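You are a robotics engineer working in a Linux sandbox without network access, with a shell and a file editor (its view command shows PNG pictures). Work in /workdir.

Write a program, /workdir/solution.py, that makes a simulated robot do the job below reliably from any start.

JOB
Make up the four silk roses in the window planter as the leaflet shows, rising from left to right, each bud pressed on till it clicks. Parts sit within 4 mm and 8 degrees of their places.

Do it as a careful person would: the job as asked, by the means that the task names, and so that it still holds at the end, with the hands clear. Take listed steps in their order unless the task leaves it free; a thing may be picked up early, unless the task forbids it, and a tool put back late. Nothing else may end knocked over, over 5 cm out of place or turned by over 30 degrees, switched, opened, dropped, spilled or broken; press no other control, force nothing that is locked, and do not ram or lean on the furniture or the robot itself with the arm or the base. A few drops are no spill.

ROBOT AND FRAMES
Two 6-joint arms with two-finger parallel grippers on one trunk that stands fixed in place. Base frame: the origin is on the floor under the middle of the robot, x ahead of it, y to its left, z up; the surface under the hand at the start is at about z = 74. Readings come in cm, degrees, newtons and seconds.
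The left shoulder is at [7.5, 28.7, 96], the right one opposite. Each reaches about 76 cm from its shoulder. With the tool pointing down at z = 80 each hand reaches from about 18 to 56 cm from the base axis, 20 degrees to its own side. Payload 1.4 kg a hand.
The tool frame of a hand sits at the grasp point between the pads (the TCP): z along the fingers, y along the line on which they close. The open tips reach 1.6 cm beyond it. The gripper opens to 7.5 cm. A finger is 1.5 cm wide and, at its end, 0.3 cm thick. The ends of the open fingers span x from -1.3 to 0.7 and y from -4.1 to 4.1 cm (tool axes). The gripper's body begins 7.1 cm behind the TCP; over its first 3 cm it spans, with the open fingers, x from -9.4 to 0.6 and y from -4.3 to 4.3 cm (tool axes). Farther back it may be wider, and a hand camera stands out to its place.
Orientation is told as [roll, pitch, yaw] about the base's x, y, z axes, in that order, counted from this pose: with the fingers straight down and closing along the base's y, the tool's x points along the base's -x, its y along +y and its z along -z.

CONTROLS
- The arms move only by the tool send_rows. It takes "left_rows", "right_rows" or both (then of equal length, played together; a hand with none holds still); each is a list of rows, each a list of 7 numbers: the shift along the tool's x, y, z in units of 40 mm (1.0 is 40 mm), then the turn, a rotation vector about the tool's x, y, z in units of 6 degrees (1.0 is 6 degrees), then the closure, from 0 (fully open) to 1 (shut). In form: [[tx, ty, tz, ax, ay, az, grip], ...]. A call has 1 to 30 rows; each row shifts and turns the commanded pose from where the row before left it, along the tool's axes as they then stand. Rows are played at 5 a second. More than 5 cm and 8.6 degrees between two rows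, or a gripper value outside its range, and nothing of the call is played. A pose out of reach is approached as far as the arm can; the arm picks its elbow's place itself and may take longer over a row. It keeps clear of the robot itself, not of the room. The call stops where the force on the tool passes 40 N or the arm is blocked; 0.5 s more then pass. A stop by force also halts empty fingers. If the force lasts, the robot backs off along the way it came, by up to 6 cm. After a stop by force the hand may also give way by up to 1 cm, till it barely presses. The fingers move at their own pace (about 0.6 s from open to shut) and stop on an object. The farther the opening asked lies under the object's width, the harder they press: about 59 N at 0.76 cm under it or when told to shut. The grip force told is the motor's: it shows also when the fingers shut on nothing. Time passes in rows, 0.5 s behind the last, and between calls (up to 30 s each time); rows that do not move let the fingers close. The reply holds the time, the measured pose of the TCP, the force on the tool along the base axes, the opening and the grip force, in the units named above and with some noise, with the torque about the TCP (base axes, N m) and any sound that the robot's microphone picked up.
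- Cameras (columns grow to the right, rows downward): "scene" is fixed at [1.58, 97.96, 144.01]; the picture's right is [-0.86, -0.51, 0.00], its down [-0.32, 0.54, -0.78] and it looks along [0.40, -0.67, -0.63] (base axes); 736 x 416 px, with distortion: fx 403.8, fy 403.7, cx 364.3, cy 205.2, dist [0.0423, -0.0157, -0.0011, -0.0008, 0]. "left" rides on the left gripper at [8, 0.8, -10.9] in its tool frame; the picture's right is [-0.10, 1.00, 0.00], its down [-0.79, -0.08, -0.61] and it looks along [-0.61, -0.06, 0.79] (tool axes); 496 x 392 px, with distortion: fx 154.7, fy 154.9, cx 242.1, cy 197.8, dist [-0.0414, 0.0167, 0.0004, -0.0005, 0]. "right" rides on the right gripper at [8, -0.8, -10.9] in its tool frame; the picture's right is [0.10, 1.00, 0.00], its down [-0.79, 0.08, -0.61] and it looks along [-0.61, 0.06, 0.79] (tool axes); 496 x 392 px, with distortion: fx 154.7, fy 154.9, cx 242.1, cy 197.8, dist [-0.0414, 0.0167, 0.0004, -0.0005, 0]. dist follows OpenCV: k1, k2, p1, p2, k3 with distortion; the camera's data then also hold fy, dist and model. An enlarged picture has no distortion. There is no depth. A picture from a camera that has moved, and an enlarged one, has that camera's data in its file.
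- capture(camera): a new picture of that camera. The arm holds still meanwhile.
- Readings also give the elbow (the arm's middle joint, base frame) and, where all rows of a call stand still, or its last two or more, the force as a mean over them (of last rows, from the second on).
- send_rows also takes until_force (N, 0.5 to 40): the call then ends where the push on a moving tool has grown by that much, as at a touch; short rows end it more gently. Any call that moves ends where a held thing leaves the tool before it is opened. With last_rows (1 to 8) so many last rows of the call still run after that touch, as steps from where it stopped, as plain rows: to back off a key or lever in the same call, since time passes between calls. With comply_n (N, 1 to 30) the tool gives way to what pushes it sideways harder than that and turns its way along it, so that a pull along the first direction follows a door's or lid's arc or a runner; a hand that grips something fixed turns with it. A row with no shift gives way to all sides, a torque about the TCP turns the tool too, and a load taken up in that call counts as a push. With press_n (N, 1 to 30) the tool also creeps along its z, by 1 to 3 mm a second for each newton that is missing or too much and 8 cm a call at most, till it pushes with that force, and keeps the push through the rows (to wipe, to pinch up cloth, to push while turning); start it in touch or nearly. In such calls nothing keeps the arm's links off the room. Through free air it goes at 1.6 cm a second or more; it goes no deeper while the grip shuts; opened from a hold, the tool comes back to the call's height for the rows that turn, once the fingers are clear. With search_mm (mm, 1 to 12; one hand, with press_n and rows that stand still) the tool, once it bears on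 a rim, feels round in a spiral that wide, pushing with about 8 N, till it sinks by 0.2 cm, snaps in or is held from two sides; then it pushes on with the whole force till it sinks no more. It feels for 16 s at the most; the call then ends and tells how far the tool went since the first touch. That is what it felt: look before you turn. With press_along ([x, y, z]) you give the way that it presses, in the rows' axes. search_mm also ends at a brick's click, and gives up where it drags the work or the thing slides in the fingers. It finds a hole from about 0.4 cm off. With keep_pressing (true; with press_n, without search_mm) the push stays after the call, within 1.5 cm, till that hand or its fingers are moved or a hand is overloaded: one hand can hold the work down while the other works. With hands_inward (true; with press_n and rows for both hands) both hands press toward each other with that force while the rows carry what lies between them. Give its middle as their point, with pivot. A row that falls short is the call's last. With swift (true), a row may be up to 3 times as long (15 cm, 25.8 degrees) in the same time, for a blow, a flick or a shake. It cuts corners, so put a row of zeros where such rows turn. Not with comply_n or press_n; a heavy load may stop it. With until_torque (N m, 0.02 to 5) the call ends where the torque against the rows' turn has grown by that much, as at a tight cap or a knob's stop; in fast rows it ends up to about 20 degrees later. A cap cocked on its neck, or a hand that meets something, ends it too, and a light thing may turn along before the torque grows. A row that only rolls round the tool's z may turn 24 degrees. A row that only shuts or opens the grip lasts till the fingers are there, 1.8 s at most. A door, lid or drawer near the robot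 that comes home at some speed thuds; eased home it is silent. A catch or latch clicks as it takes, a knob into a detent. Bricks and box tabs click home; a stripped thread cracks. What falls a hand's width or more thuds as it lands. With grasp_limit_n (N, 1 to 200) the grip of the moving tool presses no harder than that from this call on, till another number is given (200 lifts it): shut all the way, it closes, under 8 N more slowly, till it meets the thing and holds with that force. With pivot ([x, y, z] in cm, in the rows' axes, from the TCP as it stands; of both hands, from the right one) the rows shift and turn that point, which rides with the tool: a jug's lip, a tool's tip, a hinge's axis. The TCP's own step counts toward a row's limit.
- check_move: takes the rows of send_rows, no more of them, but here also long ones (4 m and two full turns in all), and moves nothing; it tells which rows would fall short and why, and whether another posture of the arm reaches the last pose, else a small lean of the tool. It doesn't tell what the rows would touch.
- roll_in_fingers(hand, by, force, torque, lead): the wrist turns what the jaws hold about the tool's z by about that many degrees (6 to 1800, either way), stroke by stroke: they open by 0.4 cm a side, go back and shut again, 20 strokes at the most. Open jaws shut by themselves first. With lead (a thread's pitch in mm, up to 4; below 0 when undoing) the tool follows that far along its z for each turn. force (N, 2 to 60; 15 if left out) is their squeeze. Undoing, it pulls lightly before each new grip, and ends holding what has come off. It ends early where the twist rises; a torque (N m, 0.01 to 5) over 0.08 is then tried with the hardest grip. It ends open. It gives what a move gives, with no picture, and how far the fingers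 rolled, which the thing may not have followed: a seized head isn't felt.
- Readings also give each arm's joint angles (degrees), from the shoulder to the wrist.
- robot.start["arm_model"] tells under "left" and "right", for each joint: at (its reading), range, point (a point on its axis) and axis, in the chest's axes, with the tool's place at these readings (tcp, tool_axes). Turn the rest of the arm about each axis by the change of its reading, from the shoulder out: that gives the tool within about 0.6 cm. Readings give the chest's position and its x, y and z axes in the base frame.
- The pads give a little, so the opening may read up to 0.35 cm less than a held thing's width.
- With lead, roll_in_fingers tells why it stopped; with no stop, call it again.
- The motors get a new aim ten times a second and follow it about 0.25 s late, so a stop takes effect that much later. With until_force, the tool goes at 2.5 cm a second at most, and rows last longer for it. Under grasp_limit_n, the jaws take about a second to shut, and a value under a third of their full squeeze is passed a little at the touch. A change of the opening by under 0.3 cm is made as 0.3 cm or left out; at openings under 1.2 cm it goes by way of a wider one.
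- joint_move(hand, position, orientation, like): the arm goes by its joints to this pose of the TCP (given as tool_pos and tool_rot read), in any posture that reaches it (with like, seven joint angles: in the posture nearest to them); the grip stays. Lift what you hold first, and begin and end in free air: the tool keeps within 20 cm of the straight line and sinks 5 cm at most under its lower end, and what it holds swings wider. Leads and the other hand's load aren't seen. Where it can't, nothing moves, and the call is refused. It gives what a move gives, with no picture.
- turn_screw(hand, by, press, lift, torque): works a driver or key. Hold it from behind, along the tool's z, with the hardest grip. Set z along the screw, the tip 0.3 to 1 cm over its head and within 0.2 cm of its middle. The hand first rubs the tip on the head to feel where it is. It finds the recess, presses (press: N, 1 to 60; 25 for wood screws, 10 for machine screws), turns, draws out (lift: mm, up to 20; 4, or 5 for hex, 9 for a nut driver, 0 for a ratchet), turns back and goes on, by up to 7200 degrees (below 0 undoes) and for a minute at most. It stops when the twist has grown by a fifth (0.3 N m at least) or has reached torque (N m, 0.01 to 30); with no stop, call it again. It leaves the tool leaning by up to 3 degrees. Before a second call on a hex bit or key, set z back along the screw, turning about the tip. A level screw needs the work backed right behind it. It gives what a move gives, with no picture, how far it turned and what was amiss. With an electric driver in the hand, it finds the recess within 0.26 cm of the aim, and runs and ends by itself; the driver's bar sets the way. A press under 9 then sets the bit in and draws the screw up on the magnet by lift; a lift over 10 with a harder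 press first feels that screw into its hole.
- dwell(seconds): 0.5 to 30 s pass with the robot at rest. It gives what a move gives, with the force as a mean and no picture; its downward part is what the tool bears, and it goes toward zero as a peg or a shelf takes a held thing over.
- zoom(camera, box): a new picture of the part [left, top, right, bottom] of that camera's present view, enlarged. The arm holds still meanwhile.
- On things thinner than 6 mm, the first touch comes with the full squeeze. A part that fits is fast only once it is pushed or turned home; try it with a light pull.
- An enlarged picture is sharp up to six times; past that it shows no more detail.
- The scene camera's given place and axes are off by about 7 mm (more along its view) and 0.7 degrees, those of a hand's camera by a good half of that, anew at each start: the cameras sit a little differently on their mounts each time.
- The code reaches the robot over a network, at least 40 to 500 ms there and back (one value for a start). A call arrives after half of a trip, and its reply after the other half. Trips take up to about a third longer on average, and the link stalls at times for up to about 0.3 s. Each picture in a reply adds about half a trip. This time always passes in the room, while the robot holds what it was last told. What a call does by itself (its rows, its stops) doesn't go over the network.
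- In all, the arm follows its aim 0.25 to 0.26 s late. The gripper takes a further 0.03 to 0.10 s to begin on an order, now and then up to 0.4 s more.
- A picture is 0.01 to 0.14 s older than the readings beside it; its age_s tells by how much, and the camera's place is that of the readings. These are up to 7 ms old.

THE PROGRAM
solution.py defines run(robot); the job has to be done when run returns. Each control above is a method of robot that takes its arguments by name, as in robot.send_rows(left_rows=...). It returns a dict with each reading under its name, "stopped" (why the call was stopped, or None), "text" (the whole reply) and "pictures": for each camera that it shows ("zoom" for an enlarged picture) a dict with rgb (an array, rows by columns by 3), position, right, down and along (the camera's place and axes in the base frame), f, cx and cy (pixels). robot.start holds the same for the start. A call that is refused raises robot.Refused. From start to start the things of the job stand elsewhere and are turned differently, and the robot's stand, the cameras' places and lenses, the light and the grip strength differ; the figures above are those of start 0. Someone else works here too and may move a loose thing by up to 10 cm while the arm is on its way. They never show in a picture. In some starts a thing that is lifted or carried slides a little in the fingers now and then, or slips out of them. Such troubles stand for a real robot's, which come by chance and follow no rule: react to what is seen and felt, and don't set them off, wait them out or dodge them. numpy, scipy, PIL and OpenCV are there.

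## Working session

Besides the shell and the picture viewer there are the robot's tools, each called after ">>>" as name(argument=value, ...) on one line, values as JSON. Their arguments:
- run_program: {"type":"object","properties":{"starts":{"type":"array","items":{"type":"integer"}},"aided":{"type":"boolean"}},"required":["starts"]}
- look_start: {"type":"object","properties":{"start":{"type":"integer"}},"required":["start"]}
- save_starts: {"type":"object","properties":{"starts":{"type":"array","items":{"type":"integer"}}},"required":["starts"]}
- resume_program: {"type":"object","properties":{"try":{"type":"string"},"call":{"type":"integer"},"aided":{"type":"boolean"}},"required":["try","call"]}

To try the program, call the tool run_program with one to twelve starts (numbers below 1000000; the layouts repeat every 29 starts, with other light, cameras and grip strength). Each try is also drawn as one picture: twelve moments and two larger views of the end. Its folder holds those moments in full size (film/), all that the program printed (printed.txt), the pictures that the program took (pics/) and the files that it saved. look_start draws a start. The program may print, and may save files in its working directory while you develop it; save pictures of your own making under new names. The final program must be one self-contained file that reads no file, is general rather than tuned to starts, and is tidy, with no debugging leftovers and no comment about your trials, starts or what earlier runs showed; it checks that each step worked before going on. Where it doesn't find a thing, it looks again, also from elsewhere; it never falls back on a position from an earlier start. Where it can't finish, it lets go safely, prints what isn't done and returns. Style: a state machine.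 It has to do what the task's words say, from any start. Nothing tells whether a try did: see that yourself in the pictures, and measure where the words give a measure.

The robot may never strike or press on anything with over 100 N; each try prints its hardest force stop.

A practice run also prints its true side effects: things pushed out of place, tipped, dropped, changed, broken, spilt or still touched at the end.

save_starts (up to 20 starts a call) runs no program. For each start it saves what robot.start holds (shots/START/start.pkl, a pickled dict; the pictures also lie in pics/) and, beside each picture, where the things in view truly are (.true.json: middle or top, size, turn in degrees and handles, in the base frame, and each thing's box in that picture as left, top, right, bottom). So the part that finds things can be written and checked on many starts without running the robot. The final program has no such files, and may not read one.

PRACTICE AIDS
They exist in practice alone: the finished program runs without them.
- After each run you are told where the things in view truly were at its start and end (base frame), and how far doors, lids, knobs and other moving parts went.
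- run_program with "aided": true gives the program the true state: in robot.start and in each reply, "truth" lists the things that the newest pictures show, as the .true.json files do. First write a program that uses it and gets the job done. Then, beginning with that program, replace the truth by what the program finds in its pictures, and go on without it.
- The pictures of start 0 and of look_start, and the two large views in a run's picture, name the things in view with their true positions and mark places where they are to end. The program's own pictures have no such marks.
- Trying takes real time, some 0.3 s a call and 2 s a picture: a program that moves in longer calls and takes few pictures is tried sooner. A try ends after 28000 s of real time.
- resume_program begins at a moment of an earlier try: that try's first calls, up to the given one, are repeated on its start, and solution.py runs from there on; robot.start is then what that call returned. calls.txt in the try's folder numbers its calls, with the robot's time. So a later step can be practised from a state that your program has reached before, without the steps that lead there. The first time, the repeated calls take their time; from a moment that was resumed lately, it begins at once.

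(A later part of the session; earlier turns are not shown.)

```bash
cd /workdir && cat src/50_world.py
```

```text
# ---------------------------------------------------------------------------------------------
# The map of the table
# ---------------------------------------------------------------------------------------------

class Block:
    """A box, from low to high in the frame T, whose edges may be rounded."""
    rounding = 0  #DEV

    def __init__(self, T, low, high, rounding=0.0):
        self.T, self.low, self.high, self.rounding = T, np.array(low, float), np.array(high, float), rounding
        self.corners = transform(T, corners(low, high))

    def distance(self, points):
        local = transform(inverse(self.T), points)
        beyond = np.maximum(local - self.high, self.low - local) + self.rounding
        return norm(np.maximum(beyond, 0)) + np.minimum(beyond.max(-1), 0) - self.rounding

    def crossed(self, starts, ends):
        """Whether the lines from starts to ends pass through it."""
        starts, ends = transform(inverse(self.T), starts), transform(inverse(self.T), ends)
        a, b = ((side - starts) / (ends - starts + 1e-9) for side in (self.low, self.high))
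        return np.maximum(np.minimum(a, b).max(-1), 0) < np.minimum(np.maximum(a, b).min(-1), 1)


@dataclass(eq=False)
class Part:
    shape: Shape
    colour: int
    T: np.ndarray = None                 # None while it is lost or in a hand
    rose: int = None                     # which rose it is part of, once it sits there

    def __str__(self):
        return COLOUR_NAMES[self.colour] + self.shape.name

    @property
    def middle(self):
        return transform(self.T, self.shape.middle)

    def pieces(self):
        return self.shape.pieces(self.colour)


STANDING = [1e-4, 1e-4, 0.3, 0.6, 0.6, 0.3]                        # spreads for fit_outline
ON_TABLE = [1e-4, 1e-4, 0.05, 0.6, 0.6, 0.05]
LEANING = [1.5 * DEG, 1.5 * DEG, 1e-4, 0.5, 0.5, 0.15]
ANYHOW = [0.4, 0.4, 0.4, 0.6, 0.6, 0.6]
RESTARTS = [about(axis, angle * DEG) for angle in (180, 90, -90, 30, -30, 180) for axis in range(3)]
# The robot's deck, which overhangs the table's edge, its mast and the columns under its shoulders.
DECK = Block(np.eye(4), [-20, -42.4, 79.5], [15.5, 42.4, 85])
ROBOT_BLOCKS = [DECK, Block(np.eye(4), [-12, -6, 0], [4, 6, 200]),
                *(Block(pose(np.eye(3), top), [-5.6, -5.6, -20], [5.6, 5.6, 5.6], 5.6) for top in SHOULDER.values())]


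def colour_share(labels, colour):
    """For labels (views by places), how far the views agree that each place has the colour."""
    yes = (labels == colour).sum(0)
    no = ((labels == PLAIN) | (labels == WOOD) & (colour != WOOD)).sum(0)
    return yes / (yes + 1.5 * no + 0.8) * (yes > 1)


def plan_view(views, z, cell, low=WORK_LOW, high=WORK_HIGH):
    """A grid over the table at height z, and each view's labels on it."""
    x, y = np.meshgrid(*(np.arange(a, b, cell) for a, b in zip(low, high)), indexing="ij")
    grid = np.stack([x, y, np.full(x.shape, z)], -1)
    labels = np.full((len(views), *x.shape), HIDDEN, np.uint8)
    for view, own in zip(views, labels):
        to_camera = view.T[:3, :3].T @ np.array([cell * Y, cell * X, grid[0, 0] - view.eye]).T
        warped = cv2.warpPerspective(view.labels, view.K @ to_camera, x.shape[::-1], borderValue=HIDDEN,
                                     flags=cv2.INTER_NEAREST | cv2.WARP_INVERSE_MAP)
        depth = x * view.T[0, 2] + y * view.T[1, 2] + view.depth(z * Z)
        np.copyto(own, warped, where=(depth > 2) & (depth < 62))
    return grid, labels


def match_figure(share, grid, centres, half):
    """Finds rectangles of these half sizes and centres, in a row from left to right, in a plan view.

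    Returns how well they stand out and their pose on the table.
    """
    cell = norm(grid[1, 0] - grid[0, 0])
    steps = np.arange(-int(15 / cell), int(15 / cell) + 1) * cell
    offsets = np.stack(np.meshgrid(steps, steps, indexing="ij"), -1)
    best = -1, None
    for R in about(2, np.arange(-150, -29, 2) * DEG):
        beyond = np.min([np.maximum(*(abs(offsets @ R[:2, :2] - centre) - half).T).T for centre in centres], 0)
        inside, border = np.clip(0.5 - beyond / cell, 0, 1), (beyond > 0) & (beyond < 1.2)
        kernel = (inside / inside.sum() - 0.6 * border / border.sum()).astype(np.float32)
        scores = cv2.filter2D(share.astype(np.float32) ** 2, -1, kernel, borderType=cv2.BORDER_REPLICATE)
        if scores.max() > best[0]:
            best = scores.max(), pose(R, [*grid.reshape(-1, 3)[scores.argmax(), :2], TABLE_Z])
    return best


def best_views(views, point, count):
    """Views that show the point large, from directions that differ."""
    views = [view for view in views if view.label_at(point) != HIDDEN]
    merit = np.array([view.f ** 0.5 / norm(point - view.eye) for view in views])
    chosen = []
    while len(chosen) < min(count, len(views)):
        chosen.append(views[merit.argmax()])
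        merit[merit.argmax()] = -1
        merit *= [min(0.3 + angle_between(view.eye - point, chosen[-1].eye - point), 1) for view in views]
    return chosen


def views_of(views, ends):
    """The best views of either end of a long thing."""
    return list(dict.fromkeys(view for end in ends for view in best_views(views, end, 4)))


def guess_poses(shape, anchors, share, grid):
    """A few unlike poses, each with its score, in which the shape just fills the places that have its colour."""
    cell, origin = norm(grid[1, 0, 0] - grid[0, 0, 0]), grid[0, 0, 0]
    turns, anchor = shape.attitudes(), shape.body[0].mean(0)
    strides = np.array(share.strides) // share.itemsize
    inside, outside = (np.rint((points - anchor) @ turns.swapaxes(1, 2) / cell).astype(int) @ strides
                       for points in (shape.marrow, shape.halo))
    scores = np.array([share.take(inside + index, mode="clip").mean(1)
                       - share.take(outside + index, mode="clip").mean(1) / 2
                       for index in np.rint((anchors - origin) / cell).astype(int) @ strides])
    lowest = anchors[:, 2:] + (turns[:, 2] @ (shape.skin - anchor).T).min(1) - TABLE_Z
    scores *= (lowest > -0.6) & (lowest < PLANTER_HEIGHT + 0.5)
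    poses, scores, guesses = pose(turns, anchors[scores.argmax(0)] - turns @ anchor), scores.max(0), []
    for kind in (turns[:, 2, 2] > 0.999, turns[:, 2, 2] < -0.999, True, True, True):
        best = (scores * kind).argmax()
        guesses.append((scores[best], shape, poses[best]))
        scores = scores * (angle_between(turns[:, :, 2], turns[best, :, 2]) > 35 * DEG)
    return guesses


class World:
    """Where things are."""

    def __init__(self):
        self.parts = [Part(shape, GREEN) for shape in STEMS + [SPRIG] * 4 + [CALYX] * 4]
        self.parts += [Part(shape, colour) for shape in (RING, BUD) for colour in ROSE_COLOURS]
        self.planter = self.rack = self.leaflet = self.table = None
        self.planter_sure, self.trays = False, []

    @property
    def mapped(self):
        return bool(self.planter and self.rack and self.leaflet)

    def placed(self, but=()):
        return [part for part in self.parts if part.T is not None and part not in but]

    def rose(self, index):
        """The parts that sit on this rose, from the stem up."""
        return [part for part in self.parts if part.rose == index]

    def mouth(self, index, shape):
        """Where such a part goes in or on the rose: the rim of its socket, or the tip of its stem."""
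        height = 0 if shape in STEMS else STEMS[index].height - STEMS[index].depth
        return self.planter.T @ pose(np.eye(3), SOCKETS[index] + height * Z)

    def perch(self, part):
        """The rose on which a loose part hangs, if any."""
        return next((index for index in range(4) if norm((part.T - self.mouth(index, part.shape))[:2, 3]) < 1
                     and part.T[2, 2] > 0.9), None)

    def loose_like(self, pattern, index):
        """The loose parts of the pattern's kind that this rose may get: one that hangs on it, else those on no rose."""
        parts = [part for part in self.placed()
                 if (part.shape, part.colour, part.rose) == (pattern.shape, pattern.colour, None)]
        return ([part for part in parts if self.perch(part) == index]
                or [part for part in parts if self.perch(part) is None])

    def set_planter(self, T):
        for part in self.placed():
            if part.rose is not None:
                part.T = T @ inverse(self.planter.T) @ part.T
        self.planter = Block(T, [*-PLANTER_HALF, 0], [*PLANTER_HALF, PLANTER_HEIGHT])
        self.planter_sure = True

    def clearance(self, points, but=(), lift=0.0, far=8.0, table=True):
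        """How far the points stay from the table and all that is on it, up to far, as they come down by lift."""
        flat = points.reshape(-1, 3)
        gaps = np.minimum(flat[:, 2] - TABLE_Z * table, far)
        for block in (self.planter, self.rack, self.leaflet, *self.trays, *ROBOT_BLOCKS):
            near = ((flat > block.corners.min(0) - far) & (flat < block.corners.max(0) + far)).all(1)
            gaps[near] = np.minimum(gaps[near], block.distance(flat[near]))
        if skins := [transform(part.T, part.shape.skin) for part in self.placed(but)]:
            swept = np.concatenate(skins) - np.arange(0, lift + 0.1, 0.6)[:, None, None] * Z
            tree = cKDTree(swept.reshape(-1, 3), balanced_tree=False)
            gaps = np.minimum(gaps, tree.query(flat, eps=0.03, distance_upper_bound=far)[0])
        return gaps.reshape(points.shape[:-1])

    def clean(self, view, points, colours, but=(), around=1.0):
        """The view without what hides the points, or has one of the colours and lies behind them."""
        middle = points.mean(0)
        sight, size = middle - view.eye, norm(points - middle).max()
        ends = points + 0.3 * Z + 0.5 * unit(view.eye - points)
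        cover = [block.corners for block in (self.planter, self.rack, *self.trays) if block.crossed(view.eye, ends).any()]
        cover += [DECK.corners + 0.3 * X] if DECK.crossed(view.eye - 0.6 * X, points).any() else []
        behind = [(GREEN, self.planter.corners[1::2])]
        behind += [(YELLOW, transform(self.planter.T, rim.points)) for rim in SOCKET_RIMS]
        for part in self.placed(but):
            line = part.middle - view.eye
            if angle_between(line, sight) < part.shape.extent / norm(line) + (size + around) / norm(sight):
                pieces = [transform(part.T, piece.points) for piece in part.pieces()]
                cover += pieces if norm(line) < norm(sight) else []
                behind += [(part.colour, piece) for piece in pieces]
        view = view.without(cover)
        for colour in set(colours):
            view.hide([piece for own, piece in behind if own == colour], spare=list(set(colours) - {colour}))
        return view

    def find_room(self):
        """The table surely reaches over all that lies between the things on it."""
        feet = [block.corners[::2] for block in (self.planter, self.rack, *self.trays)]
        hull = cv2.convexHull(np.vstack(feet + [part.middle for part in self.placed()])[:, :2].astype(np.float32))
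        spots = lattice([*WORK_LOW, TABLE_Z], [*WORK_HIGH, TABLE_Z], 1.5)
        self.table = spots[[cv2.pointPolygonTest(hull, spot[:2], True) > 1.5 for spot in spots]]

    def free_spots(self, part, count):
        """Bare places on the table, first those that both arms reach well."""
        room = self.clearance(self.table + Z, [part], far=9.0, table=False)
        reach = np.max([norm((self.table - shoulder)[:, :2]) for shoulder in SHOULDER.values()], 0)
        merit, spots = room - 0.25 * np.maximum(reach - 46, 0), []
        for _ in range(count):
            spots.append(self.table[merit.argmax()])
            merit = merit - np.maximum(9 - norm(self.table - spots[-1]), 0)
        return spots

    def find_leaflet(self, spots):
        """The leaflet leans back by 30 degrees; most spots that the pictures share lie on its print."""
        spots = spots[(spots[:, 2] > TABLE_Z + 2) & (spots[:, 0] > 45)] - TABLE_Z * Z
        best = 0
        for R in about(2, np.arange(-45, 45, 0.5) * DEG) @ about(1, 30 * DEG):
            local = spots @ R
            depth = np.median(local[:, 0])
            flat = abs(local[:, 0] - depth) < 0.5
            if flat.sum() > max(best, 40):
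                best, across = flat.sum(), local[flat, 1]
                across = max((across[abs(across - y) < 21] for y in np.median(across) + np.arange(-15, 16)), key=len)
                right, left = np.percentile(across, [0.5, 99.5])
                half = max(left - right, 82 - (left - right)) / 2
                foot = R @ [depth, (left + right) / 2, depth * np.tan(30 * DEG)] + TABLE_Z * Z
                self.leaflet = Block(pose(R, foot), [-0.2, -half, -1], [8, half, 35])

    def find_rack(self, views):
        """Finds the rack by the row of stems in it."""
        layers = [plan_view(views, TABLE_Z + z, 0.25) for z in (4.5, 5.5, 6.5, 8, 10)]
        share = np.mean([colour_share(labels, GREEN) for _, labels in layers], 0)
        score, T = match_figure(share, layers[0][0], RACK_HOLES[:, :2], 0.3)
        if score > 0.08:
            self.rack = Block(T, [*-RACK_HALF, 0], [*RACK_HALF, RACK_HEIGHT])

    def find_trays(self, views):
        grid, labels = plan_view(views, TABLE_Z + TRAY_HEIGHT, 0.3)
        share, self.trays = colour_share(labels, WOOD), []
        for half in TRAY_HALVES:
            for block in (self.rack, *self.trays):
                share[block.distance(grid) < 0.4] = 0
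            score, T = match_figure(share, grid, [0], half)
            if score > 0.3:
                near = views_of(views, transform(T, [-9 * X, 9 * X]))
                boxes = [([*-size, 0], [*size, TRAY_HEIGHT]) for size in TRAY_HALVES]
                fit, box = max(((fit_outline([Piece(corners(*box), WOOD, 0.06)], T, near, ON_TABLE, slack=1.0), box)
                                for box in boxes), key=lambda pair: pair[0].merit)
                self.trays.append(Block(fit.T, *box))

    def find_planter(self, views):
        """Finds the planter by its four brass sockets."""
        grid, labels = plan_view(views, TABLE_Z + PLANTER_HEIGHT, 0.3)
        brass = colour_share(np.where(labels == GREEN, PLAIN, labels), YELLOW)
        _, T = match_figure(brass, grid, SOCKETS[:, :2], 0.85)
        near = [view.with_brass() for view in views_of(views, transform(T, SOCKETS[::3]))]
        fit = fit_outline(SOCKET_RIMS, T, near, STANDING, slack=0.8)
        note('planter', fit, fit.T[:3, 3])  #DEV
        if fit.agreement > 0.45:
            self.set_planter(fit.T)

    def confirm_planter(self, view):
        """Puts the planter's place in doubt if the view shows that its sockets aren't there."""
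        view = self.clean(view, transform(self.planter.T, SOCKETS), []).with_brass()
        fit = locate(SOCKET_RIMS, self.planter.T, view, reach=0.8)
        note('planter there', fit)  #DEV
        if fit.sought[0] > 6 and fit.agreement < 0.2 and view.f > 7 * norm(self.planter.T[:3, 3] - view.eye):
            self.planter_sure = False
        return self.planter_sure

    def find_stems(self, views, lost):
        """Finds which of the lost stems stands in which hole of the rack."""
        fits = []
        holes = transform(self.rack.T, RACK_HOLES)
        for k, hole in enumerate(holes):
            if all(norm(part.T[:3, 3] - hole) > 1.5 for part in self.placed()):
                line = hole + np.outer([4, 12, 19], Z)
                others = [lathe([(0.6, 0), (0.7, STEMS[-1].height)]) + other for other in np.delete(holes, k, 0)]
                near = [self.clean(view, line, [GREEN]).without(others) for view in best_views(views, line[1], 6)]
                fits.append([fit_outline(above(stem.pieces(), RACK_HEIGHT), pose(np.eye(3), hole), near, LEANING)
                             for stem in lost])
        order = max(itertools.permutations(fits, len(lost)), default=[],
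                    key=lambda rows: sum(row[k].merit for k, row in enumerate(rows)))
        for k, row in enumerate(order):
            if row[k].agreement > 0.35:
                lost[k].T = row[k].T

    def find_parts(self, views, parts):
        """Looks in the views for these lost parts."""
        if stems := [part for part in parts if part.shape in STEMS]:
            self.find_stems(views, stems)
        for colour in (GREEN, *ROSE_COLOURS):
            lost = [part for part in parts if part.T is None and part.colour == colour]
            for spot in self.unexplained(views, colour) if lost else ():
                while lost and self.recognise(views, spot, lost):
                    lost = [part for part in lost if part.T is None]

    def unexplained(self, views, colour):
        """Places where the views agree on the colour, though nothing known lies there."""
        known = [transform(part.T, piece.points) for part in self.placed() for piece in part.pieces()]
        views = [view.without([self.planter.corners, self.rack.corners, DECK.corners, *known]) for view in views]
        share = 0
        for height in (0.5, 1.1, 2.0, 3.0, 5.7, 7.0):
            grid, labels = plan_view(views, TABLE_Z + height, 0.35)
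            share = np.maximum(share, colour_share(labels, colour) * (self.leaflet.distance(grid) > 0.8))
        share = ndimage.gaussian_filter(share, 0.7)
        peaks = (share > 0.42) & (share == ndimage.maximum_filter(share, 13))
        spots = []
        for spot in grid[peaks][np.argsort(-share[peaks])]:
            if all(norm(spot - other) > 2.5 for other in spots):
                spots.append(spot)
        return spots[:24]

    def recognise(self, views, spot, lost):
        """Tries the lost parts (all of one colour) in every attitude near the spot, and places the best."""
        colour, cell = lost[0].colour, 0.3
        shapes = list(dict.fromkeys(part.shape for part in lost))
        foot = np.r_[spot[:2], TABLE_Z + 0.6]
        views = [view for view in views if not any(block.crossed(view.eye, foot) for block in (self.planter, DECK))]
        views = [self.clean(view, np.array([foot + 3 * Z, foot + 8 * Z]), [colour], around=4)
                 for view in best_views(views, foot + 2 * Z, 9)]
        extent = max(shape.extent for shape in shapes)
        low, high = spot[:2] - 1.5 * extent - 2.5, spot[:2] + 1.5 * extent + 2.5
        bold = [view.thickened(colour, 0.18 * view.f / view.depth(foot)) for view in views]
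        layers = [plan_view(bold, TABLE_Z + z, cell, low, high) for z in np.arange(-0.6, 2 * extent + 6, cell)]
        grid = np.stack([places for places, _ in layers], 2)
        share = ndimage.gaussian_filter(np.stack([colour_share(labels, colour) for _, labels in layers], 2), 0.5)
        near = share * (norm(grid[..., :2] - spot[:2]) < 2.5)
        solid = grid[near > max(0.4, 0.8 * near.max())]
        if len(solid) < 3:
            return False
        guesses = [guess for shape in shapes for guess in guess_poses(shape, thinned(solid, 90), share, grid)]
        enough = max(0.25, 0.8 * max(score for score, _, _ in guesses))
        fits = [(self.fit_loose(shape, colour, T, views[:5]), shape) for score, shape, T in guesses if score > enough]
        for count, turn in enumerate(RESTARTS if fits else ()):
            fit, shape = max(fits, key=lambda pair: pair[0].merit)
            fits.append((self.fit_loose(shape, colour, fit.T @ turned(turn, shape.middle), views[:5]), shape))
            if fit.agreement > 0.8 and count >= (8 if shape is BUD else 1):
                break
        fits = [(fit, shape) for fit, shape in fits if fit.agreement > 0.6 and fit.doubt < 0.15
                and abs(self.clearance(transform(fit.T, shape.skin)).min()) < 0.7]
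        if fits:
            fit, shape = max(fits, key=lambda pair: pair[0].merit)
            part = next(part for part in lost if part.shape is shape)
            part.T = fit.T
            note('found', part, part.middle, angle_between(part.T[:3, 2], Z) / DEG, fit)  #DEV
        return bool(fits)

    def fit_loose(self, shape, colour, T, views, but=()):
        """Fits a part that lies about; one that is nearly on end is taken to stand if it fits as well so."""
        views = [self.clean(view, transform(T, shape.marrow), [colour], but) for view in views]
        fit = fit_outline(shape.pieces(colour), T, views, ANYHOW, slack=min(0.2 * shape.extent, 0.8), steps=9)
        if shape not in STEMS and (fit.T[2, 2] > 0.97 if shape.leaves else abs(fit.T[2, 2]) > 0.7):
            R = swing(fit.T[:3, 2], np.sign(fit.T[2, 2]) * Z) @ fit.T[:3, :3]
            upright = pose(R, transform(fit.T, shape.middle) - R @ shape.middle)
            standing = fit_outline(shape.pieces(colour), upright, views, STANDING, slack=0.35, steps=5)
            if standing.agreement > fit.agreement - (0.06 if shape.leaves else 0.2):
                return standing
        return fit

    def confirm(self, part, view):
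        """Measures a loose part's pose anew, or forgets it if the view shows that the part isn't there."""
        view = self.clean(view, transform(part.T, part.shape.marrow), [part.colour], [part])
        tilt = 0.12 if abs(part.T[2, 2]) < 0.99 else 1.5 * DEG
        fit = fit_outline(part.pieces(), part.T, [view], [tilt, tilt, 0.2, 0.3, 0.3, 0.17], slack=0.7)
        note('confirm', fit, transform(fit.T, part.shape.middle) - part.middle)  #DEV
        shown = fit.found[0] > (0.5 if part.shape in STEMS else 0.68) * fit.sought[0] - 1
        part.T = fit.T if shown and norm(transform(fit.T - part.T, part.shape.middle)) < 0.7 else None
        return part.T is not None

    def rose_offset(self, index, part, T, views):
        """How far the rose is from its place on the map, if the part is at T; None if the views don't tell."""
        rose, pieces = [own for own in self.rose(index) if own is not part], part.shape.pieces(part.colour, T)
        base = [piece for own in rose for piece in own.shape.pieces(own.colour, own.T)]
        mouth = self.mouth(index, part.shape)[:3, 3]
        part_views = [self.clean(view, transform(T, part.shape.marrow), [part.colour], [part]) for view in views]
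        if rose:
            base = above(base, mouth[2] - SPIKE - 0.7)
            views = [self.clean(view, np.array([mouth, mouth - SPIKE * Z]), [own.colour for own in rose], [part, *rose])
                     for view in views]
        else:
            base = [replace(SOCKET_RIMS[index], points=transform(self.planter.T, SOCKET_RIMS[index].points))]
            views = [self.clean(view, mouth[None], [], [part]).with_brass() for view in views]
        return offset_between(pieces, part_views, base,
                              [view.without([piece.points for piece in above(pieces, TABLE_Z + PLANTER_HEIGHT)])
                               for view in views])

    def rose_twist(self, index, views):
        """How far the rose's leaves are turned from their place on the map; None if the views don't tell."""
        stem, sprig = self.rose(index)[:2]
        views = [self.clean(view, transform(sprig.T, SPRIG.skin), [GREEN], [stem, sprig]) for view in views]
        fits = [locate(sprig.pieces(), sprig.T @ turn, view, (0.01, 0.01, 0.15), reach=0.8)
                for view in views for turn in spun(np.array([0, 15, -15]) * DEG)]
        fit = max(fits, key=lambda fit: fit.merit)
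        note('twist', fit, np.array([(rotvec(f.T[:3, :3] @ sprig.T[:3, :3].T)[2] / DEG, f.merit) for f in fits]).ravel())  #DEV
        return rotvec(fit.T[:3, :3] @ sprig.T[:3, :3].T)[2] if fit.merit > 5 else None
```

```bash
cd /workdir && sed -n 85,130p src/20_view.py; cat src/60_arm.py src/70_plan.py
```

```text
    def thickened(self, colour, pixels):
        """A copy in which the colour reaches so many pixels farther."""
        view = copy.copy(self)
        near = cv2.distanceTransform((self.labels != colour).astype(np.uint8), cv2.DIST_L2, 3) < pixels + 0.4
        view.labels = np.where(near, colour, self.labels)
        return view

    def project(self, points):
        """Pixels of points; those behind the camera come out far off the picture."""
        local = (points - self.eye) @ self.T[:3, :3]
        return local[..., :2] / np.maximum(local[..., 2:], 0.05) * self.f + self.centre

    def depth(self, points):
        return (points - self.eye) @ self.T[:3, 2]

    def rays(self, pixels):
        flat = (np.asarray(pixels, float) - self.centre) / self.f
        return unit(np.concatenate([flat, np.ones(flat.shape[:-1] + (1,))], -1) @ self.T[:3, :3].T)

    def on_level(self, pixels, z):
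        rays = self.rays(pixels)
        return self.eye + rays * (z - self.eye[2]) / np.minimum(rays[..., 2:], -1e-3)

    def contains(self, pixels, margin=0):
        inside = (pixels >= margin) & (pixels <= self.size - 1 - margin)
        return inside[..., 0] & inside[..., 1]

    def lookup(self, image, pixels, outside):
        inside = self.contains(pixels)
        spots = (pixels * inside[..., None] + 0.5).astype(int)
        return np.where(inside, image[spots[..., 1], spots[..., 0]], outside)

    def label_at(self, points):
        return self.lookup(self.labels, self.project(points), HIDDEN)

    def silhouette(self, pieces):
        mask = np.zeros(self.size[::-1], np.uint8)
        for piece in pieces:
            if (ahead := self.depth(piece) > 1).any():
                front, back = piece[ahead], piece[~ahead, None]
                cuts = front + (back - front) * ((self.depth(front) - 1) / (self.depth(front) - self.depth(back)))[..., None]
                pixels = np.rint(self.project(np.vstack([front, *cuts])) * 8).astype(np.int32)
                cv2.fillConvexPoly(mask, cv2.convexHull(pixels), 1, shift=3)
        return mask


# ---------------------------------------------------------------------------------------------
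# Moving an arm
# ---------------------------------------------------------------------------------------------

class Trouble(Exception):
    """A step has not worked."""


TREMBLE = np.outer([0, 2.2, -2.0, 1.8, -1.6, 1.45, -1.3, 1.15, -1.0, 0.8, -0.6, 0], [1, 1, -1, 1, 1, 1])
STIFFNESS = np.array([80.0, 80.0, 80.0, 10.0, 10.0, 10.0])            # N m per radian
MOST_GIVE = 15.5 * DEG                   # with a joint much farther from its aim, the arm counts as blocked
PICTURE, PICTURE_CENTRE, FOCAL_LENGTH = np.array([496, 392]), np.array([245, 197]), 153.0
WIDE_BOXES = ([0, 10, 248, 206], [248, 10, 496, 206])


def dead_band(side, q):
    """How far friction holds each joint back; it grows with the joint's load."""
    load = abs(gravity_torques(side, q))
    return np.minimum([0.2, 0.07, 0.05, 0.2, 0.3, 0.32] + load * [0, 0.076, 0.068, 0.3, 0.3, 0], 1.05) * DEG


def raised(tools, height):
    """The hand so far above these poses; close to the robot it also backs away from the deck."""
    away = np.clip(DECK.high[0] + 6.5 - tools[..., 0, 3:], 0, np.maximum(0.8 * (height - 1.2), 0))
    return shifted(tools, height * Z + away * X)


class Arm:
    """One arm, moved by the true poses of its hand. It leads its aim by what friction holds back."""

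    def __init__(self, robot, side):
        self.robot, self.side, self.model = robot, side, ArmModel(side)
        self.other = None
        self.read(robot.start)
        self.goal = self.aim = self.q    # the joint readings that are wanted, and those that are commanded
        self.closure = 1 - self.opening / FULL_OPEN
        self.part = self.hold = None     # what the hand holds, and its pose in the tool frame
        self.clicked = False

    def read(self, reply):
        R = Rotation.from_euler("xyz", reply[f"{self.side}_tool_rot"], degrees=True).as_matrix() @ TOOL_DOWN
        self.q = joints_for(self.side, pose(R, reply[f"{self.side}_tool_pos"]))
        self.force = np.array(reply.get(f"{self.side}_mean force", reply[f"{self.side}_ft_force"]))  #DEV
        self.opening = reply[f"{self.side}_gripper_width"]

    @property
    def tool(self):
        return self.model.tool(self.q)

    @property
    def held(self):
        return self.tool @ self.hold

    def play(self, aims, **options):
        path = np.array([self.aim, *aims])
        steps = inverse(forward(self.side, path[:-1])) @ forward(self.side, path[1:])
        long = np.flatnonzero((norm(steps[:, :3, 3]) > 4.9) | (norm(rotvec(steps[:, :3, :3])) > 8.4 * DEG))
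        aims = np.insert(path[1:], long, (path[long] + path[long + 1]) / 2, axis=0)
        for first in range(0, len(aims), 30):
            poses = forward(self.side, np.array([self.aim, *aims[first:first + 30]]))
            steps = inverse(poses[:-1]) @ poses[1:]
            rows = np.c_[steps[:, :3, 3] / 4, rotvec(steps[:, :3, :3]) / (6 * DEG),
                         np.full(len(steps), np.clip(self.closure, 0, 1))]
            reply = self.robot.send_rows(**{f"{self.side}_rows": rows.tolist()}, **options)
            self.aim = aims[first + len(rows) - 1]
            self.read(reply)
            self.other.read(reply)
            self.clicked |= any(sound in str(reply.get("heard")) for sound in ("click", "snap"))
            if reply["stopped"] or "out of reach" in reply["text"]:
                self.goal = self.aim = self.q
                raise Trouble(f"the {self.side} arm was stopped: {reply['stopped'] or 'out of reach'}")

    def follow(self, path, pace, settle=False):
        """Goes through joint readings at about pace (cm a row); with settle it ends in a fading tremble."""
        path = np.array([self.goal, *path])
        poses = forward(self.side, path)
        steps = inverse(poses[:-1]) @ poses[1:]
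        turns = np.maximum(norm(rotvec(steps[:, :3, :3])), abs(np.diff(path, axis=0)).max(1))
        way = np.r_[0, np.cumsum(np.maximum(norm(steps[:, :3, 3]), turns / (1.8 * DEG)) + 1e-9)]
        s = np.linspace(0, 1, int(way[-1] / pace) + 2)
        s = s - 0.3 * np.sin(2 * np.pi * s) / (2 * np.pi)
        rows = np.array([np.interp(s * way[-1], way, joint) for joint in path.T]).T
        leads = np.clip(np.diff(rows, axis=0) / (0.06 * DEG), -1, 1)
        bands, self.goal = dead_band(self.side, rows[1:]), path[-1]
        self.play([*rows[1:] + leads * bands, *(self.goal + TREMBLE * bands[-1] if settle else ())])

    def line(self, T, pace=1.0, settle=False):
        self.follow(self.model.joints(straight(self.model.tool(self.goal), T)), pace, settle)

    def poise(self, T, tolerance):
        """Brings the hand to T through free air. Trembling frees the joints, and so shows where the aim truly is."""
        for _ in range(3):
            self.line(T, settle=True)
            tip = self.hold[:3, 3] if self.part else np.zeros(3)
            note('poise', transform(self.tool - T, tip))  #DEV
            if norm(transform(self.tool - T, tip)) < tolerance:
                break
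            self.goal = self.aim = self.aim + np.clip(0.7 * (self.q - self.aim), -3 * DEG, 3 * DEG)

    def rise(self, start, height):
        """Goes up from the pose start by so much, or as far as it reaches."""
        tools = raised(start, np.arange(0.4, height + 0.4, 0.4)[:, None])
        if len(tools) and (reached := self.model.slack(tools) > DEG).any():
            self.follow(self.model.joints(tools[reached]), 1.0)

    def lower(self, T, settle=False):
        """Brings the held part gently toward T and returns how far above it the part stays."""
        self.line(T @ inverse(self.hold), 0.3, settle)
        return (self.held - T)[2, 3]

    def bear(self, force):
        """Sets the aim so far beyond the goal that the hand, held up there, pushes with this force (N)."""
        tips = transform(self.model.tool(self.goal + np.r_[np.zeros((1, 6)), 1e-4 * np.eye(6)]), self.hold[:3, 3])
        torques = (tips[1:] - tips[0]) / 1e-4 @ force / 100
        give = torques * (1 / STIFFNESS + self.model.errors[6:12])
        give *= MOST_GIVE / max(abs(give).max(), MOST_GIVE)
        self.shift_aim(self.goal + give + np.tanh(torques / 0.2) * dead_band(self.side, self.goal) / 2)

    def relax(self):
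        """Takes the aim back to where the hand is, so that it pushes on nothing."""
        self.goal = self.q
        self.shift_aim(self.goal)

    def shift_aim(self, aim):
        self.play(np.linspace(self.aim, aim, int(abs(aim - self.aim).max() / DEG) + 2)[1:])

    def grip(self, force):
        self.closure = 1.0
        self.play([self.aim] * 2, grasp_limit_n=force)

    def spans(self, shape):
        """Whether the fingers are as far apart as they are on such a part."""
        return max(shape.grip_width - 0.7, 0.15) < self.opening < shape.grip_width + 0.45

    def open(self, width):
        self.closure = 1 - width / FULL_OPEN
        self.play([self.aim] * 2)

    def zoom(self, box):
        picture = self.robot.zoom(camera=self.side, box=[int(round(b)) for b in box])["pictures"]["zoom"]
        return View(self.model, picture, self.opening, (self.other.model, self.other.q, self.other.opening))

    def look(self, points, margin):
        """An enlarged picture of the points and of so much around them."""
        local = transform(inverse(self.model.camera(self.q)), points)
        pixels = local[:, :2] / np.maximum(local[:, 2:], 1) * FOCAL_LENGTH + PICTURE_CENTRE
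        needed = np.ptp(pixels, axis=0) + 2 * margin * FOCAL_LENGTH / max(local[:, 2].mean(), 1)
        size = PICTURE * np.clip((needed / PICTURE).max(), 1 / 6, 0.7)
        corner = np.clip((pixels.min(0) + pixels.max(0) - size) / 2, 0, PICTURE - size)
        return self.zoom([*corner, *corner + size])


# ---------------------------------------------------------------------------------------------
# Planning: free ways, viewpoints and grasps
# ---------------------------------------------------------------------------------------------

SPINS = spun(np.arange(30) * 12 * DEG)
GRIP_POINTS = {(-0.25, 0, 0.8): 0.0, (-0.05, 0, 1.25): 2.5}           # in the tool frame, each with its cost
TUCKED = np.array([-20, 110, 60, 0, 0]) * DEG
HOVER = 6.0                              # how high a hand waits over a grasp
REGRASP_COST = 4.0
FINGER_BEADS = 44


def hand_beads(opening):
    """Balls (centre in the tool frame, radius) that fill the fingers, the gripper and the camera."""
    heights, back, front, _ = np.array(FINGER_SECTIONS[::-1]).T
    beads = []
    for z, count in ((1.45, 3), (0.9, 3), (0.2, 3), (-0.7, 3), (-1.8, 3), (-3.2, 3), (-5.2, 4)):
        r = 0.15 + 0.15 * (1.45 - z)
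        across = np.linspace(np.interp(z, heights, back) + r, np.interp(z, heights, front) - r, count)
        beads += [(x, side * (opening / 2 + r), z, r) for x in across for side in (-1, 1)]
    beads += [(x, y, -8.3, 2.2) for x in (-7.8, -4.4, -1.0) for y in (-2.8, 0, 2.8)]
    beads += [(-4.4, 0, z, 3.6) for z in (-12, -16.5)] + [(x, 0, -12, 1.0) for x in (0.3, 1.8, 3.3, 4.8, 6.3)]
    return np.array(beads + [(8.65, 0, -11.9, 1.9)])


def body_beads(model, tools, opening):
    """Centres and radii of balls that fill the whole arm, for each pose of its hand."""
    shoulder, elbow, pitch, _, _ = link_frames(model.side, model.posture(tools), model.flaws)
    hand = hand_beads(opening)
    links = [transform(shoulder, np.outer([12, 19, 26], Z)), transform(elbow, np.outer([7, 13, 19, 25], Z)),
             transform(pitch, [(0, 0, 4), (-4, 0, WRIST_LINK), (-7.5, 0, WRIST_LINK)])]
    return np.concatenate([transform(tools, hand[:, :3]), *links], -2), np.r_[hand[:, 3], np.full(10, 4.2)]


def own_gaps(model, tools):
    """The room between the hand and the robot's body, both truly and as the robot reckons it from its readings."""
    shoulder, *_, read = link_frames(model.side, model.posture(tools) - model.errors[:6])
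    beads, upper_arm = hand_beads(FULL_OPEN), Block(np.eye(4), [-4.7, -4.7, 0], [4.7, 4.7, UPPER_ARM], 4.7)
    distances = [block.distance(transform(hand, beads[:, :3])) for block in ROBOT_BLOCKS for hand in (read, tools)]
    distances.append(upper_arm.distance(transform(inverse(shoulder) @ read, beads[:, :3])))
    return (np.min(distances, 0) - beads[:, 3]).min(-1, keepdims=True) - 1.0


def seat_spins(shape):
    """The turns, against the planter, with which a part may sit on its rose."""
    return SPINS[::15] @ spun(LEAF_HEADING) if shape is SPRIG else SPINS


@functools.cache
def grasps_of(shape):
    """Poses of the hand in the part's frame, by spin and by kind, and what each costs (infinite: it won't do)."""
    kinds = [(pose(R, height * Z - R @ point), cost + 0.7 * rank) for rank, height in enumerate(shape.grip_heights)
             for point, cost in GRIP_POINTS.items() for R in about(1, np.arange(-180, 180, 9) * DEG) @ TOOL_DOWN]
    spins, costs = SPINS, np.tile([cost for _, cost in kinds], (len(SPINS), 1))
    if shape is CALYX:                   # the pads take it by the sepals' tips, which may lie off its middle
        tips = 1.8 * about(2, np.arange(5) * 72 * DEG)[:, :, 1] @ SPINS[:, :3, :3]
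        x, y = tips[..., 0], tips[..., 1]
        touched = (y > y.max(1, keepdims=True) - 0.05) | (y < y.min(1, keepdims=True) + 0.05)
        spins = SPINS @ pose(np.eye(3), np.outer(np.mean(x, 1, where=touched), X))
        costs[touched.sum(1) > 2] += 0.5
    grasps = spins[:, None] @ np.array([grasp for grasp, _ in kinds])
    jutting = shape.skin[norm(shape.skin[:, :2]) > shape.grip_width / 2 + 0.17]
    if len(jutting):
        beads = hand_beads(shape.grip_width)
        gaps = cKDTree(jutting).query(transform(grasps, beads[:, :3]), distance_upper_bound=4)[0] - beads[:, 3]
        costs += np.where(gaps.min(-1) > 0.1, 30 * np.maximum(0.45 - gaps.min(-1), 0), np.inf)
    return grasps, costs


class Planner:
    def __init__(self, world, arms):
        self.world, self.arms, self.random = world, arms, np.random.default_rng(0)

    def clearance(self, arm, points, other_tool=None, **options):
        """How far the points are from all things and, given the pose of its hand, from the other arm."""
        gaps = self.world.clearance(points, **options)
        if other_tool is not None:
            centres, radii = body_beads(arm.other.model, other_tool, arm.other.opening)
            distances, nearest = cKDTree(centres.reshape(-1, 3)).query(points, distance_upper_bound=14)
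            gaps = np.minimum(gaps, distances - 1.7 * radii[nearest % len(radii)])
        return gaps

    def gaps(self, arm, tools, opening, **options):
        """The room around each ball of the arm, for each pose of its hand."""
        centres, radii = body_beads(arm.model, tools, opening)
        return np.concatenate([self.clearance(arm, centres, **options) - radii, own_gaps(arm.model, tools)], -1)

    def in_the_way(self, arm, tool):
        """Whether the other arm stands near the direct way to this pose of the hand."""
        centres, radii = body_beads(arm.model, arm.model.tool(np.linspace(arm.q, arm.model.joints(tool), 9)[2:]), FULL_OPEN)
        others, _ = body_beads(arm.other.model, arm.other.tool, FULL_OPEN)
        return (cKDTree(others).query(centres)[0] - radii).min() < 11

    def route(self, arm, goal):
        """Joint readings along a free way to the goal, over raised postures where need be; None if there is none."""
        def detours(q):
            tucked = np.r_[q[0], TUCKED]
            raised = shifted(arm.model.tool(q), np.outer([4, 9, 16], Z))
            return [q, *arm.model.joints(raised)[arm.model.slack(raised) > DEG], (q + tucked) / 2, tucked,
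                    *(q - np.outer([10, 22, 35], np.eye(6)[1]) * DEG)]

        def steps(a, b):
            return np.linspace(a, b, int(abs(a - b).max() / (2 * DEG)) + 2)[1:]

        def room(path):
            tools = arm.model.tool(path)
            gaps = self.gaps(arm, tools, arm.opening, other_tool=arm.other.tool).min(1)
            if arm.part:
                load = transform(tools @ arm.hold, arm.part.shape.marrow)
                gaps = np.minimum(gaps, self.clearance(arm, load, other_tool=arm.other.tool).min(1))
            return gaps

        def cost(a, b):
            gaps = room(steps(a, b))
            return len(gaps) + 2 * (np.maximum(3.5 - gaps, 0) ** 2).sum() + 500 * np.maximum(0.6 - gaps, 0).sum()

        starts, ends = ([(cost(q, via), via) for via in detours(q)] for q in (arm.q, goal))
        pairs = [(out + back, a, b) for out, a in starts for back, b in ends]
        least, path = np.inf, None
        for known, a, b in sorted(pairs, key=lambda pair: pair[0]):
            if known + len(steps(a, b)) < least and (total := known + cost(a, b)) < least:
                least, path = total, np.concatenate([steps(arm.q, a), steps(a, b), steps(b, goal)])
        gaps = room(path)
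        return path if gaps.min() > min(gaps[0], gaps[-1], 0) - 0.3 else None

    def viewpoint(self, arm, point, distance, slope, tried, drawback=None, but=(), other_tool=None):
        """Cost and pose of the hand for a clear look down at the point, at about this distance and slope.

        The look is to differ from those from the places tried; drawback tells what else each place costs.
        """
        low, high = [-np.pi, slope - 15 * DEG, 1, -50 * DEG, 0], [np.pi, slope + 20 * DEG, 2.6, 50 * DEG, 80 * DEG]
        bearing, dip, stretch, turn, pitch = self.random.uniform(low, high, (16000, 5)).T
        eyes = point - (distance * stretch)[:, None] * (about(2, bearing) @ about(1, dip) @ X)
        R, camera = about(2, bearing + turn) @ about(1, -pitch) @ TOOL_DOWN, arm.model.camera_in_tool()
        tools = pose(R, eyes - R @ camera[:3, 3])
        local = transform(inverse(tools @ camera), point)
        column, row = local[:, :2].T / np.maximum(local[:, 2], 1e-3)
        usable = (abs(column) < 0.8) & (row > -0.85) & (row < -0.4) & (arm.model.slack(tools) > 5 * DEG)
        tools, eyes, costs = tools[usable], eyes[usable], (1.5 * stretch + ((dip - slope) / (25 * DEG)) ** 2)[usable]
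        for eye in tried:
            costs += 2.5 * np.exp(-(angle_between(eyes - point, eye - point) / (25 * DEG)) ** 2)
        other_tool = arm.other.tool if other_tool is None else other_tool
        lines = point + unit(eyes - point)[:, None] * np.r_[-12:0:3, 3:distance:1.5][:, None]
        costs += 0.6 * np.clip(2.5 - self.clearance(arm, lines, other_tool, but=but), 0, 2.5).sum(1)
        costs += drawback(eyes) if drawback else 0
        costs[self.gaps(arm, tools, FULL_OPEN, other_tool=other_tool).min(1) < 2.5] = np.inf
        return (costs.min(), tools[costs.argmin()]) if usable.any() else (np.inf, None)

    def hand_costs(self, arm, tools, opening, lift, but=()):
        """What it costs to come down from so high to each pose of the hand; infinite where it can't be done."""
        costs = np.full(tools.shape[:-2], np.inf)
        slack = np.minimum(arm.model.slack(tools), arm.model.slack(raised(tools, lift)))
        usable = (slack > 4 * DEG) & (tools[..., 2, 2] < 0.1)
        tools = tools[usable]
        eyes = transform(tools, arm.model.camera_in_tool()[:3, 3]) + Z
        unseen = sum(block.crossed(eyes, transform(tools, Z)) for block in (self.world.planter, self.world.rack, DECK))
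        gaps = self.gaps(arm, tools, opening, but=but, lift=lift, far=6.0)
        for height in np.linspace(0, lift, 5)[1:]:
            close = gaps[:, -1] < 6
            gaps[close, -1:] = np.minimum(gaps[close, -1:], own_gaps(arm.model, raised(tools[close], height)))
        gaps[:, FINGER_BEADS:] -= 0.3
        tight = np.where(gaps.min(1) > -0.2, 10 * (np.maximum(0.7 - gaps, 0) ** 3).sum(1), np.inf)
        costs[usable] = 8 * DEG / slack[usable] + (tools[:, 2, 1] / 0.35) ** 2 + 2 * unseen + tight
        return costs

    def fitting_costs(self, arm, part, rose, tools):
        """The same at the part's seat. A hand that leans outward sees best, but its soft wrist can't press far out."""
        costs = self.hand_costs(arm, tools, part.shape.open_width, part.shape.hover, [part, *self.world.rose(rose)[:1]])
        lean = np.arctan2(-tools[..., 2, 0], -tools[..., 2, 2]) / DEG
        costs += np.where(lean > -12, ((lean - 32) / 20) ** 2 + (np.minimum(lean, 0) / 7) ** 2, np.inf)
        if part.shape is BUD:
            lever = norm(tools[..., :2, :3] @ (WRIST_TO_TCP + (WRIST_LINK + 0.8) * Z))
            costs += np.interp(lever, [11.5, 15], [0, 6])
        return costs

    def seats(self, part, rose):
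        return self.world.mouth(rose, part.shape) @ shifted(seat_spins(part.shape), -part.shape.depth * Z)

    def grasp_costs(self, part, T, but=()):
        """By arm, spin and kind, the cost of each grasp of the part at T."""
        grasps, own = grasps_of(part.shape)
        costs = np.array([own, own])
        for arm, cost in zip(self.arms, costs):
            cost[own < np.inf] += self.hand_costs(arm, T @ grasps[own < np.inf], part.shape.open_width, HOVER, but)
        return costs

    def direct_costs(self, part, rose):
        """By arm, spin and kind of grasp, the cost of fitting the part to the rose."""
        tools = self.seats(part, rose)[0] @ grasps_of(part.shape)[0]
        costs = np.array([self.fitting_costs(arm, part, rose, tools) for arm in self.arms])
        return best_of_alike(costs, len(seat_spins(part.shape)))

    def rests(self, part, direct, lying):
        """Poses in which the part may be set down, the cost from each on, and that of each grasp by way of them."""
        shape, poses, costs = part.shape, [], []
        for spot in self.world.free_spots(part, 6) if shape not in STEMS else ():
            poses += list(shifted(SPINS, spot))
            first = self.grasp_costs(part, poses[-len(SPINS)], [part])
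            own = np.nan_to_num(grasps_of(shape)[1], posinf=1e3)
            costs += [np.roll(first - own, -k, 1) + own for k in range(len(SPINS))]
        for spot in self.world.free_spots(part, 4) if lying or shape in STEMS else ():
            for R in SPINS[::3, :3, :3] @ shape.lying:
                T = pose(R, spot - R @ shape.middle * [1, 1, 0] - (shape.skin @ R[2]).min() * Z)
                alike = SPINS[::len(SPINS) // (shape.leaves or len(SPINS))]
                poses += list(T @ alike)
                costs += [self.grasp_costs(part, T, [part])] * len(alike)
        poses, costs = np.array(poses), best_of_alike(np.array(costs), shape.leaves or len(SPINS))
        costs[self.world.clearance(transform(poses, shape.marrow), [part], table=False).min(1) < 1.2] = np.inf
        by_rest = np.inf
        for _ in range(3):
            onward = (costs + np.minimum(direct, by_rest)).min((1, 2, 3)) + REGRASP_COST
            by_rest = (costs + onward[:, None, None, None]).min(0)
        return poses, onward, by_rest

    def shut_in(self):
        """Each loose part that will be far harder to reach once the roses stand, with the rose that it may go on."""
        later = Planner(copy.copy(self.world), self.arms)
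        later.world.parts = []
        for index, part in enumerate(self.world.parts):
            if part.T is not None and part.shape not in STEMS:
                later.world.parts.append(part)
                if (cost := later.grasp_costs(part, part.T).min() - 6) > 0:
                    if cost > self.grasp_costs(part, part.T).min():
                        yield index % 4, part
                later.world.parts.pop()
            later.world.parts.append(replace(part, T=later.seats(part, index % 4)[0], rose=index % 4))

    def best_grasp(self, parts, rose, tried, aside):
        """Cost, part, arm and grasp for bringing one of these like parts to the rose, with aside by way of the table.

        The hand's pose is to differ from those tried.
        """
        direct, plans = self.direct_costs(parts[0], rose), []
        here = {part: self.grasp_costs(part, part.T) for part in parts}
        for part, tool in itertools.product(parts, tried):
            change = inverse(tool) @ part.T @ grasps_of(part.shape)[0] - np.eye(4)
            here[part] += 4 * np.exp(-((change / [0.5, 0.5, 0.5, 3]) ** 2).sum((-1, -2)))
        for regrasp, lying in ((False, False), (True, False), (True, True))[aside:]:
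            for part in parts:
                costs = here[part] + (self.rests(part, direct, lying)[2] if regrasp else direct)
                side, spin, kind = np.unravel_index(costs.argmin(), costs.shape)
                plans.append((costs.min(), part, self.arms[side], grasps_of(part.shape)[0][spin, kind]))
            best = min(plans, key=lambda plan: plan[0])
            if best[0] < here[best[1]].min() + direct.min() + REGRASP_COST * (1 + 2 * regrasp):
                break
        return best

    def best_place(self, arm, rose, aside):
        """The pose to which the held part goes next, and whether that is its seat on the rose (never with aside)."""
        part, grasp = arm.part, inverse(arm.hold)
        seats, direct = self.seats(part, rose), self.direct_costs(part, rose)
        costs = self.fitting_costs(arm, part, rose, seats @ grasp)
        best = np.inf if aside else costs.min() - 1, seats[costs.argmin()], True
        for lying in (False, True):
            if best[0] < direct.min() + REGRASP_COST * (1 + 2 * lying):
                break
            poses, onward, _ = self.rests(part, direct, lying)
            beads = hand_beads(part.shape.open_width)
            drops = np.maximum(TABLE_Z + 0.2 - (transform(poses @ grasp, beads[:, :3])[..., 2] - beads[:, 3]).min(1), 0)
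            poses = shifted(poses, np.outer(drops, Z))
            costs = np.minimum(onward, 1e3) + 30 * drops
            costs += self.hand_costs(arm, poses @ grasp, part.shape.open_width, HOVER)
            best = min(best, (costs.min(), poses[costs.argmin()], False), key=lambda place: place[0])
        if best[0] == np.inf:
            raise Trouble(f"there is no place for the {part}")
        return best[1:]


def best_of_alike(costs, count):
    """For costs by spin and kind, the least among the count spins that come to the same."""
    folded = costs.reshape(*costs.shape[:-2], count, -1, costs.shape[-1])
    return np.broadcast_to(folded.min(-3, keepdims=True), folded.shape).reshape(costs.shape).copy()
```

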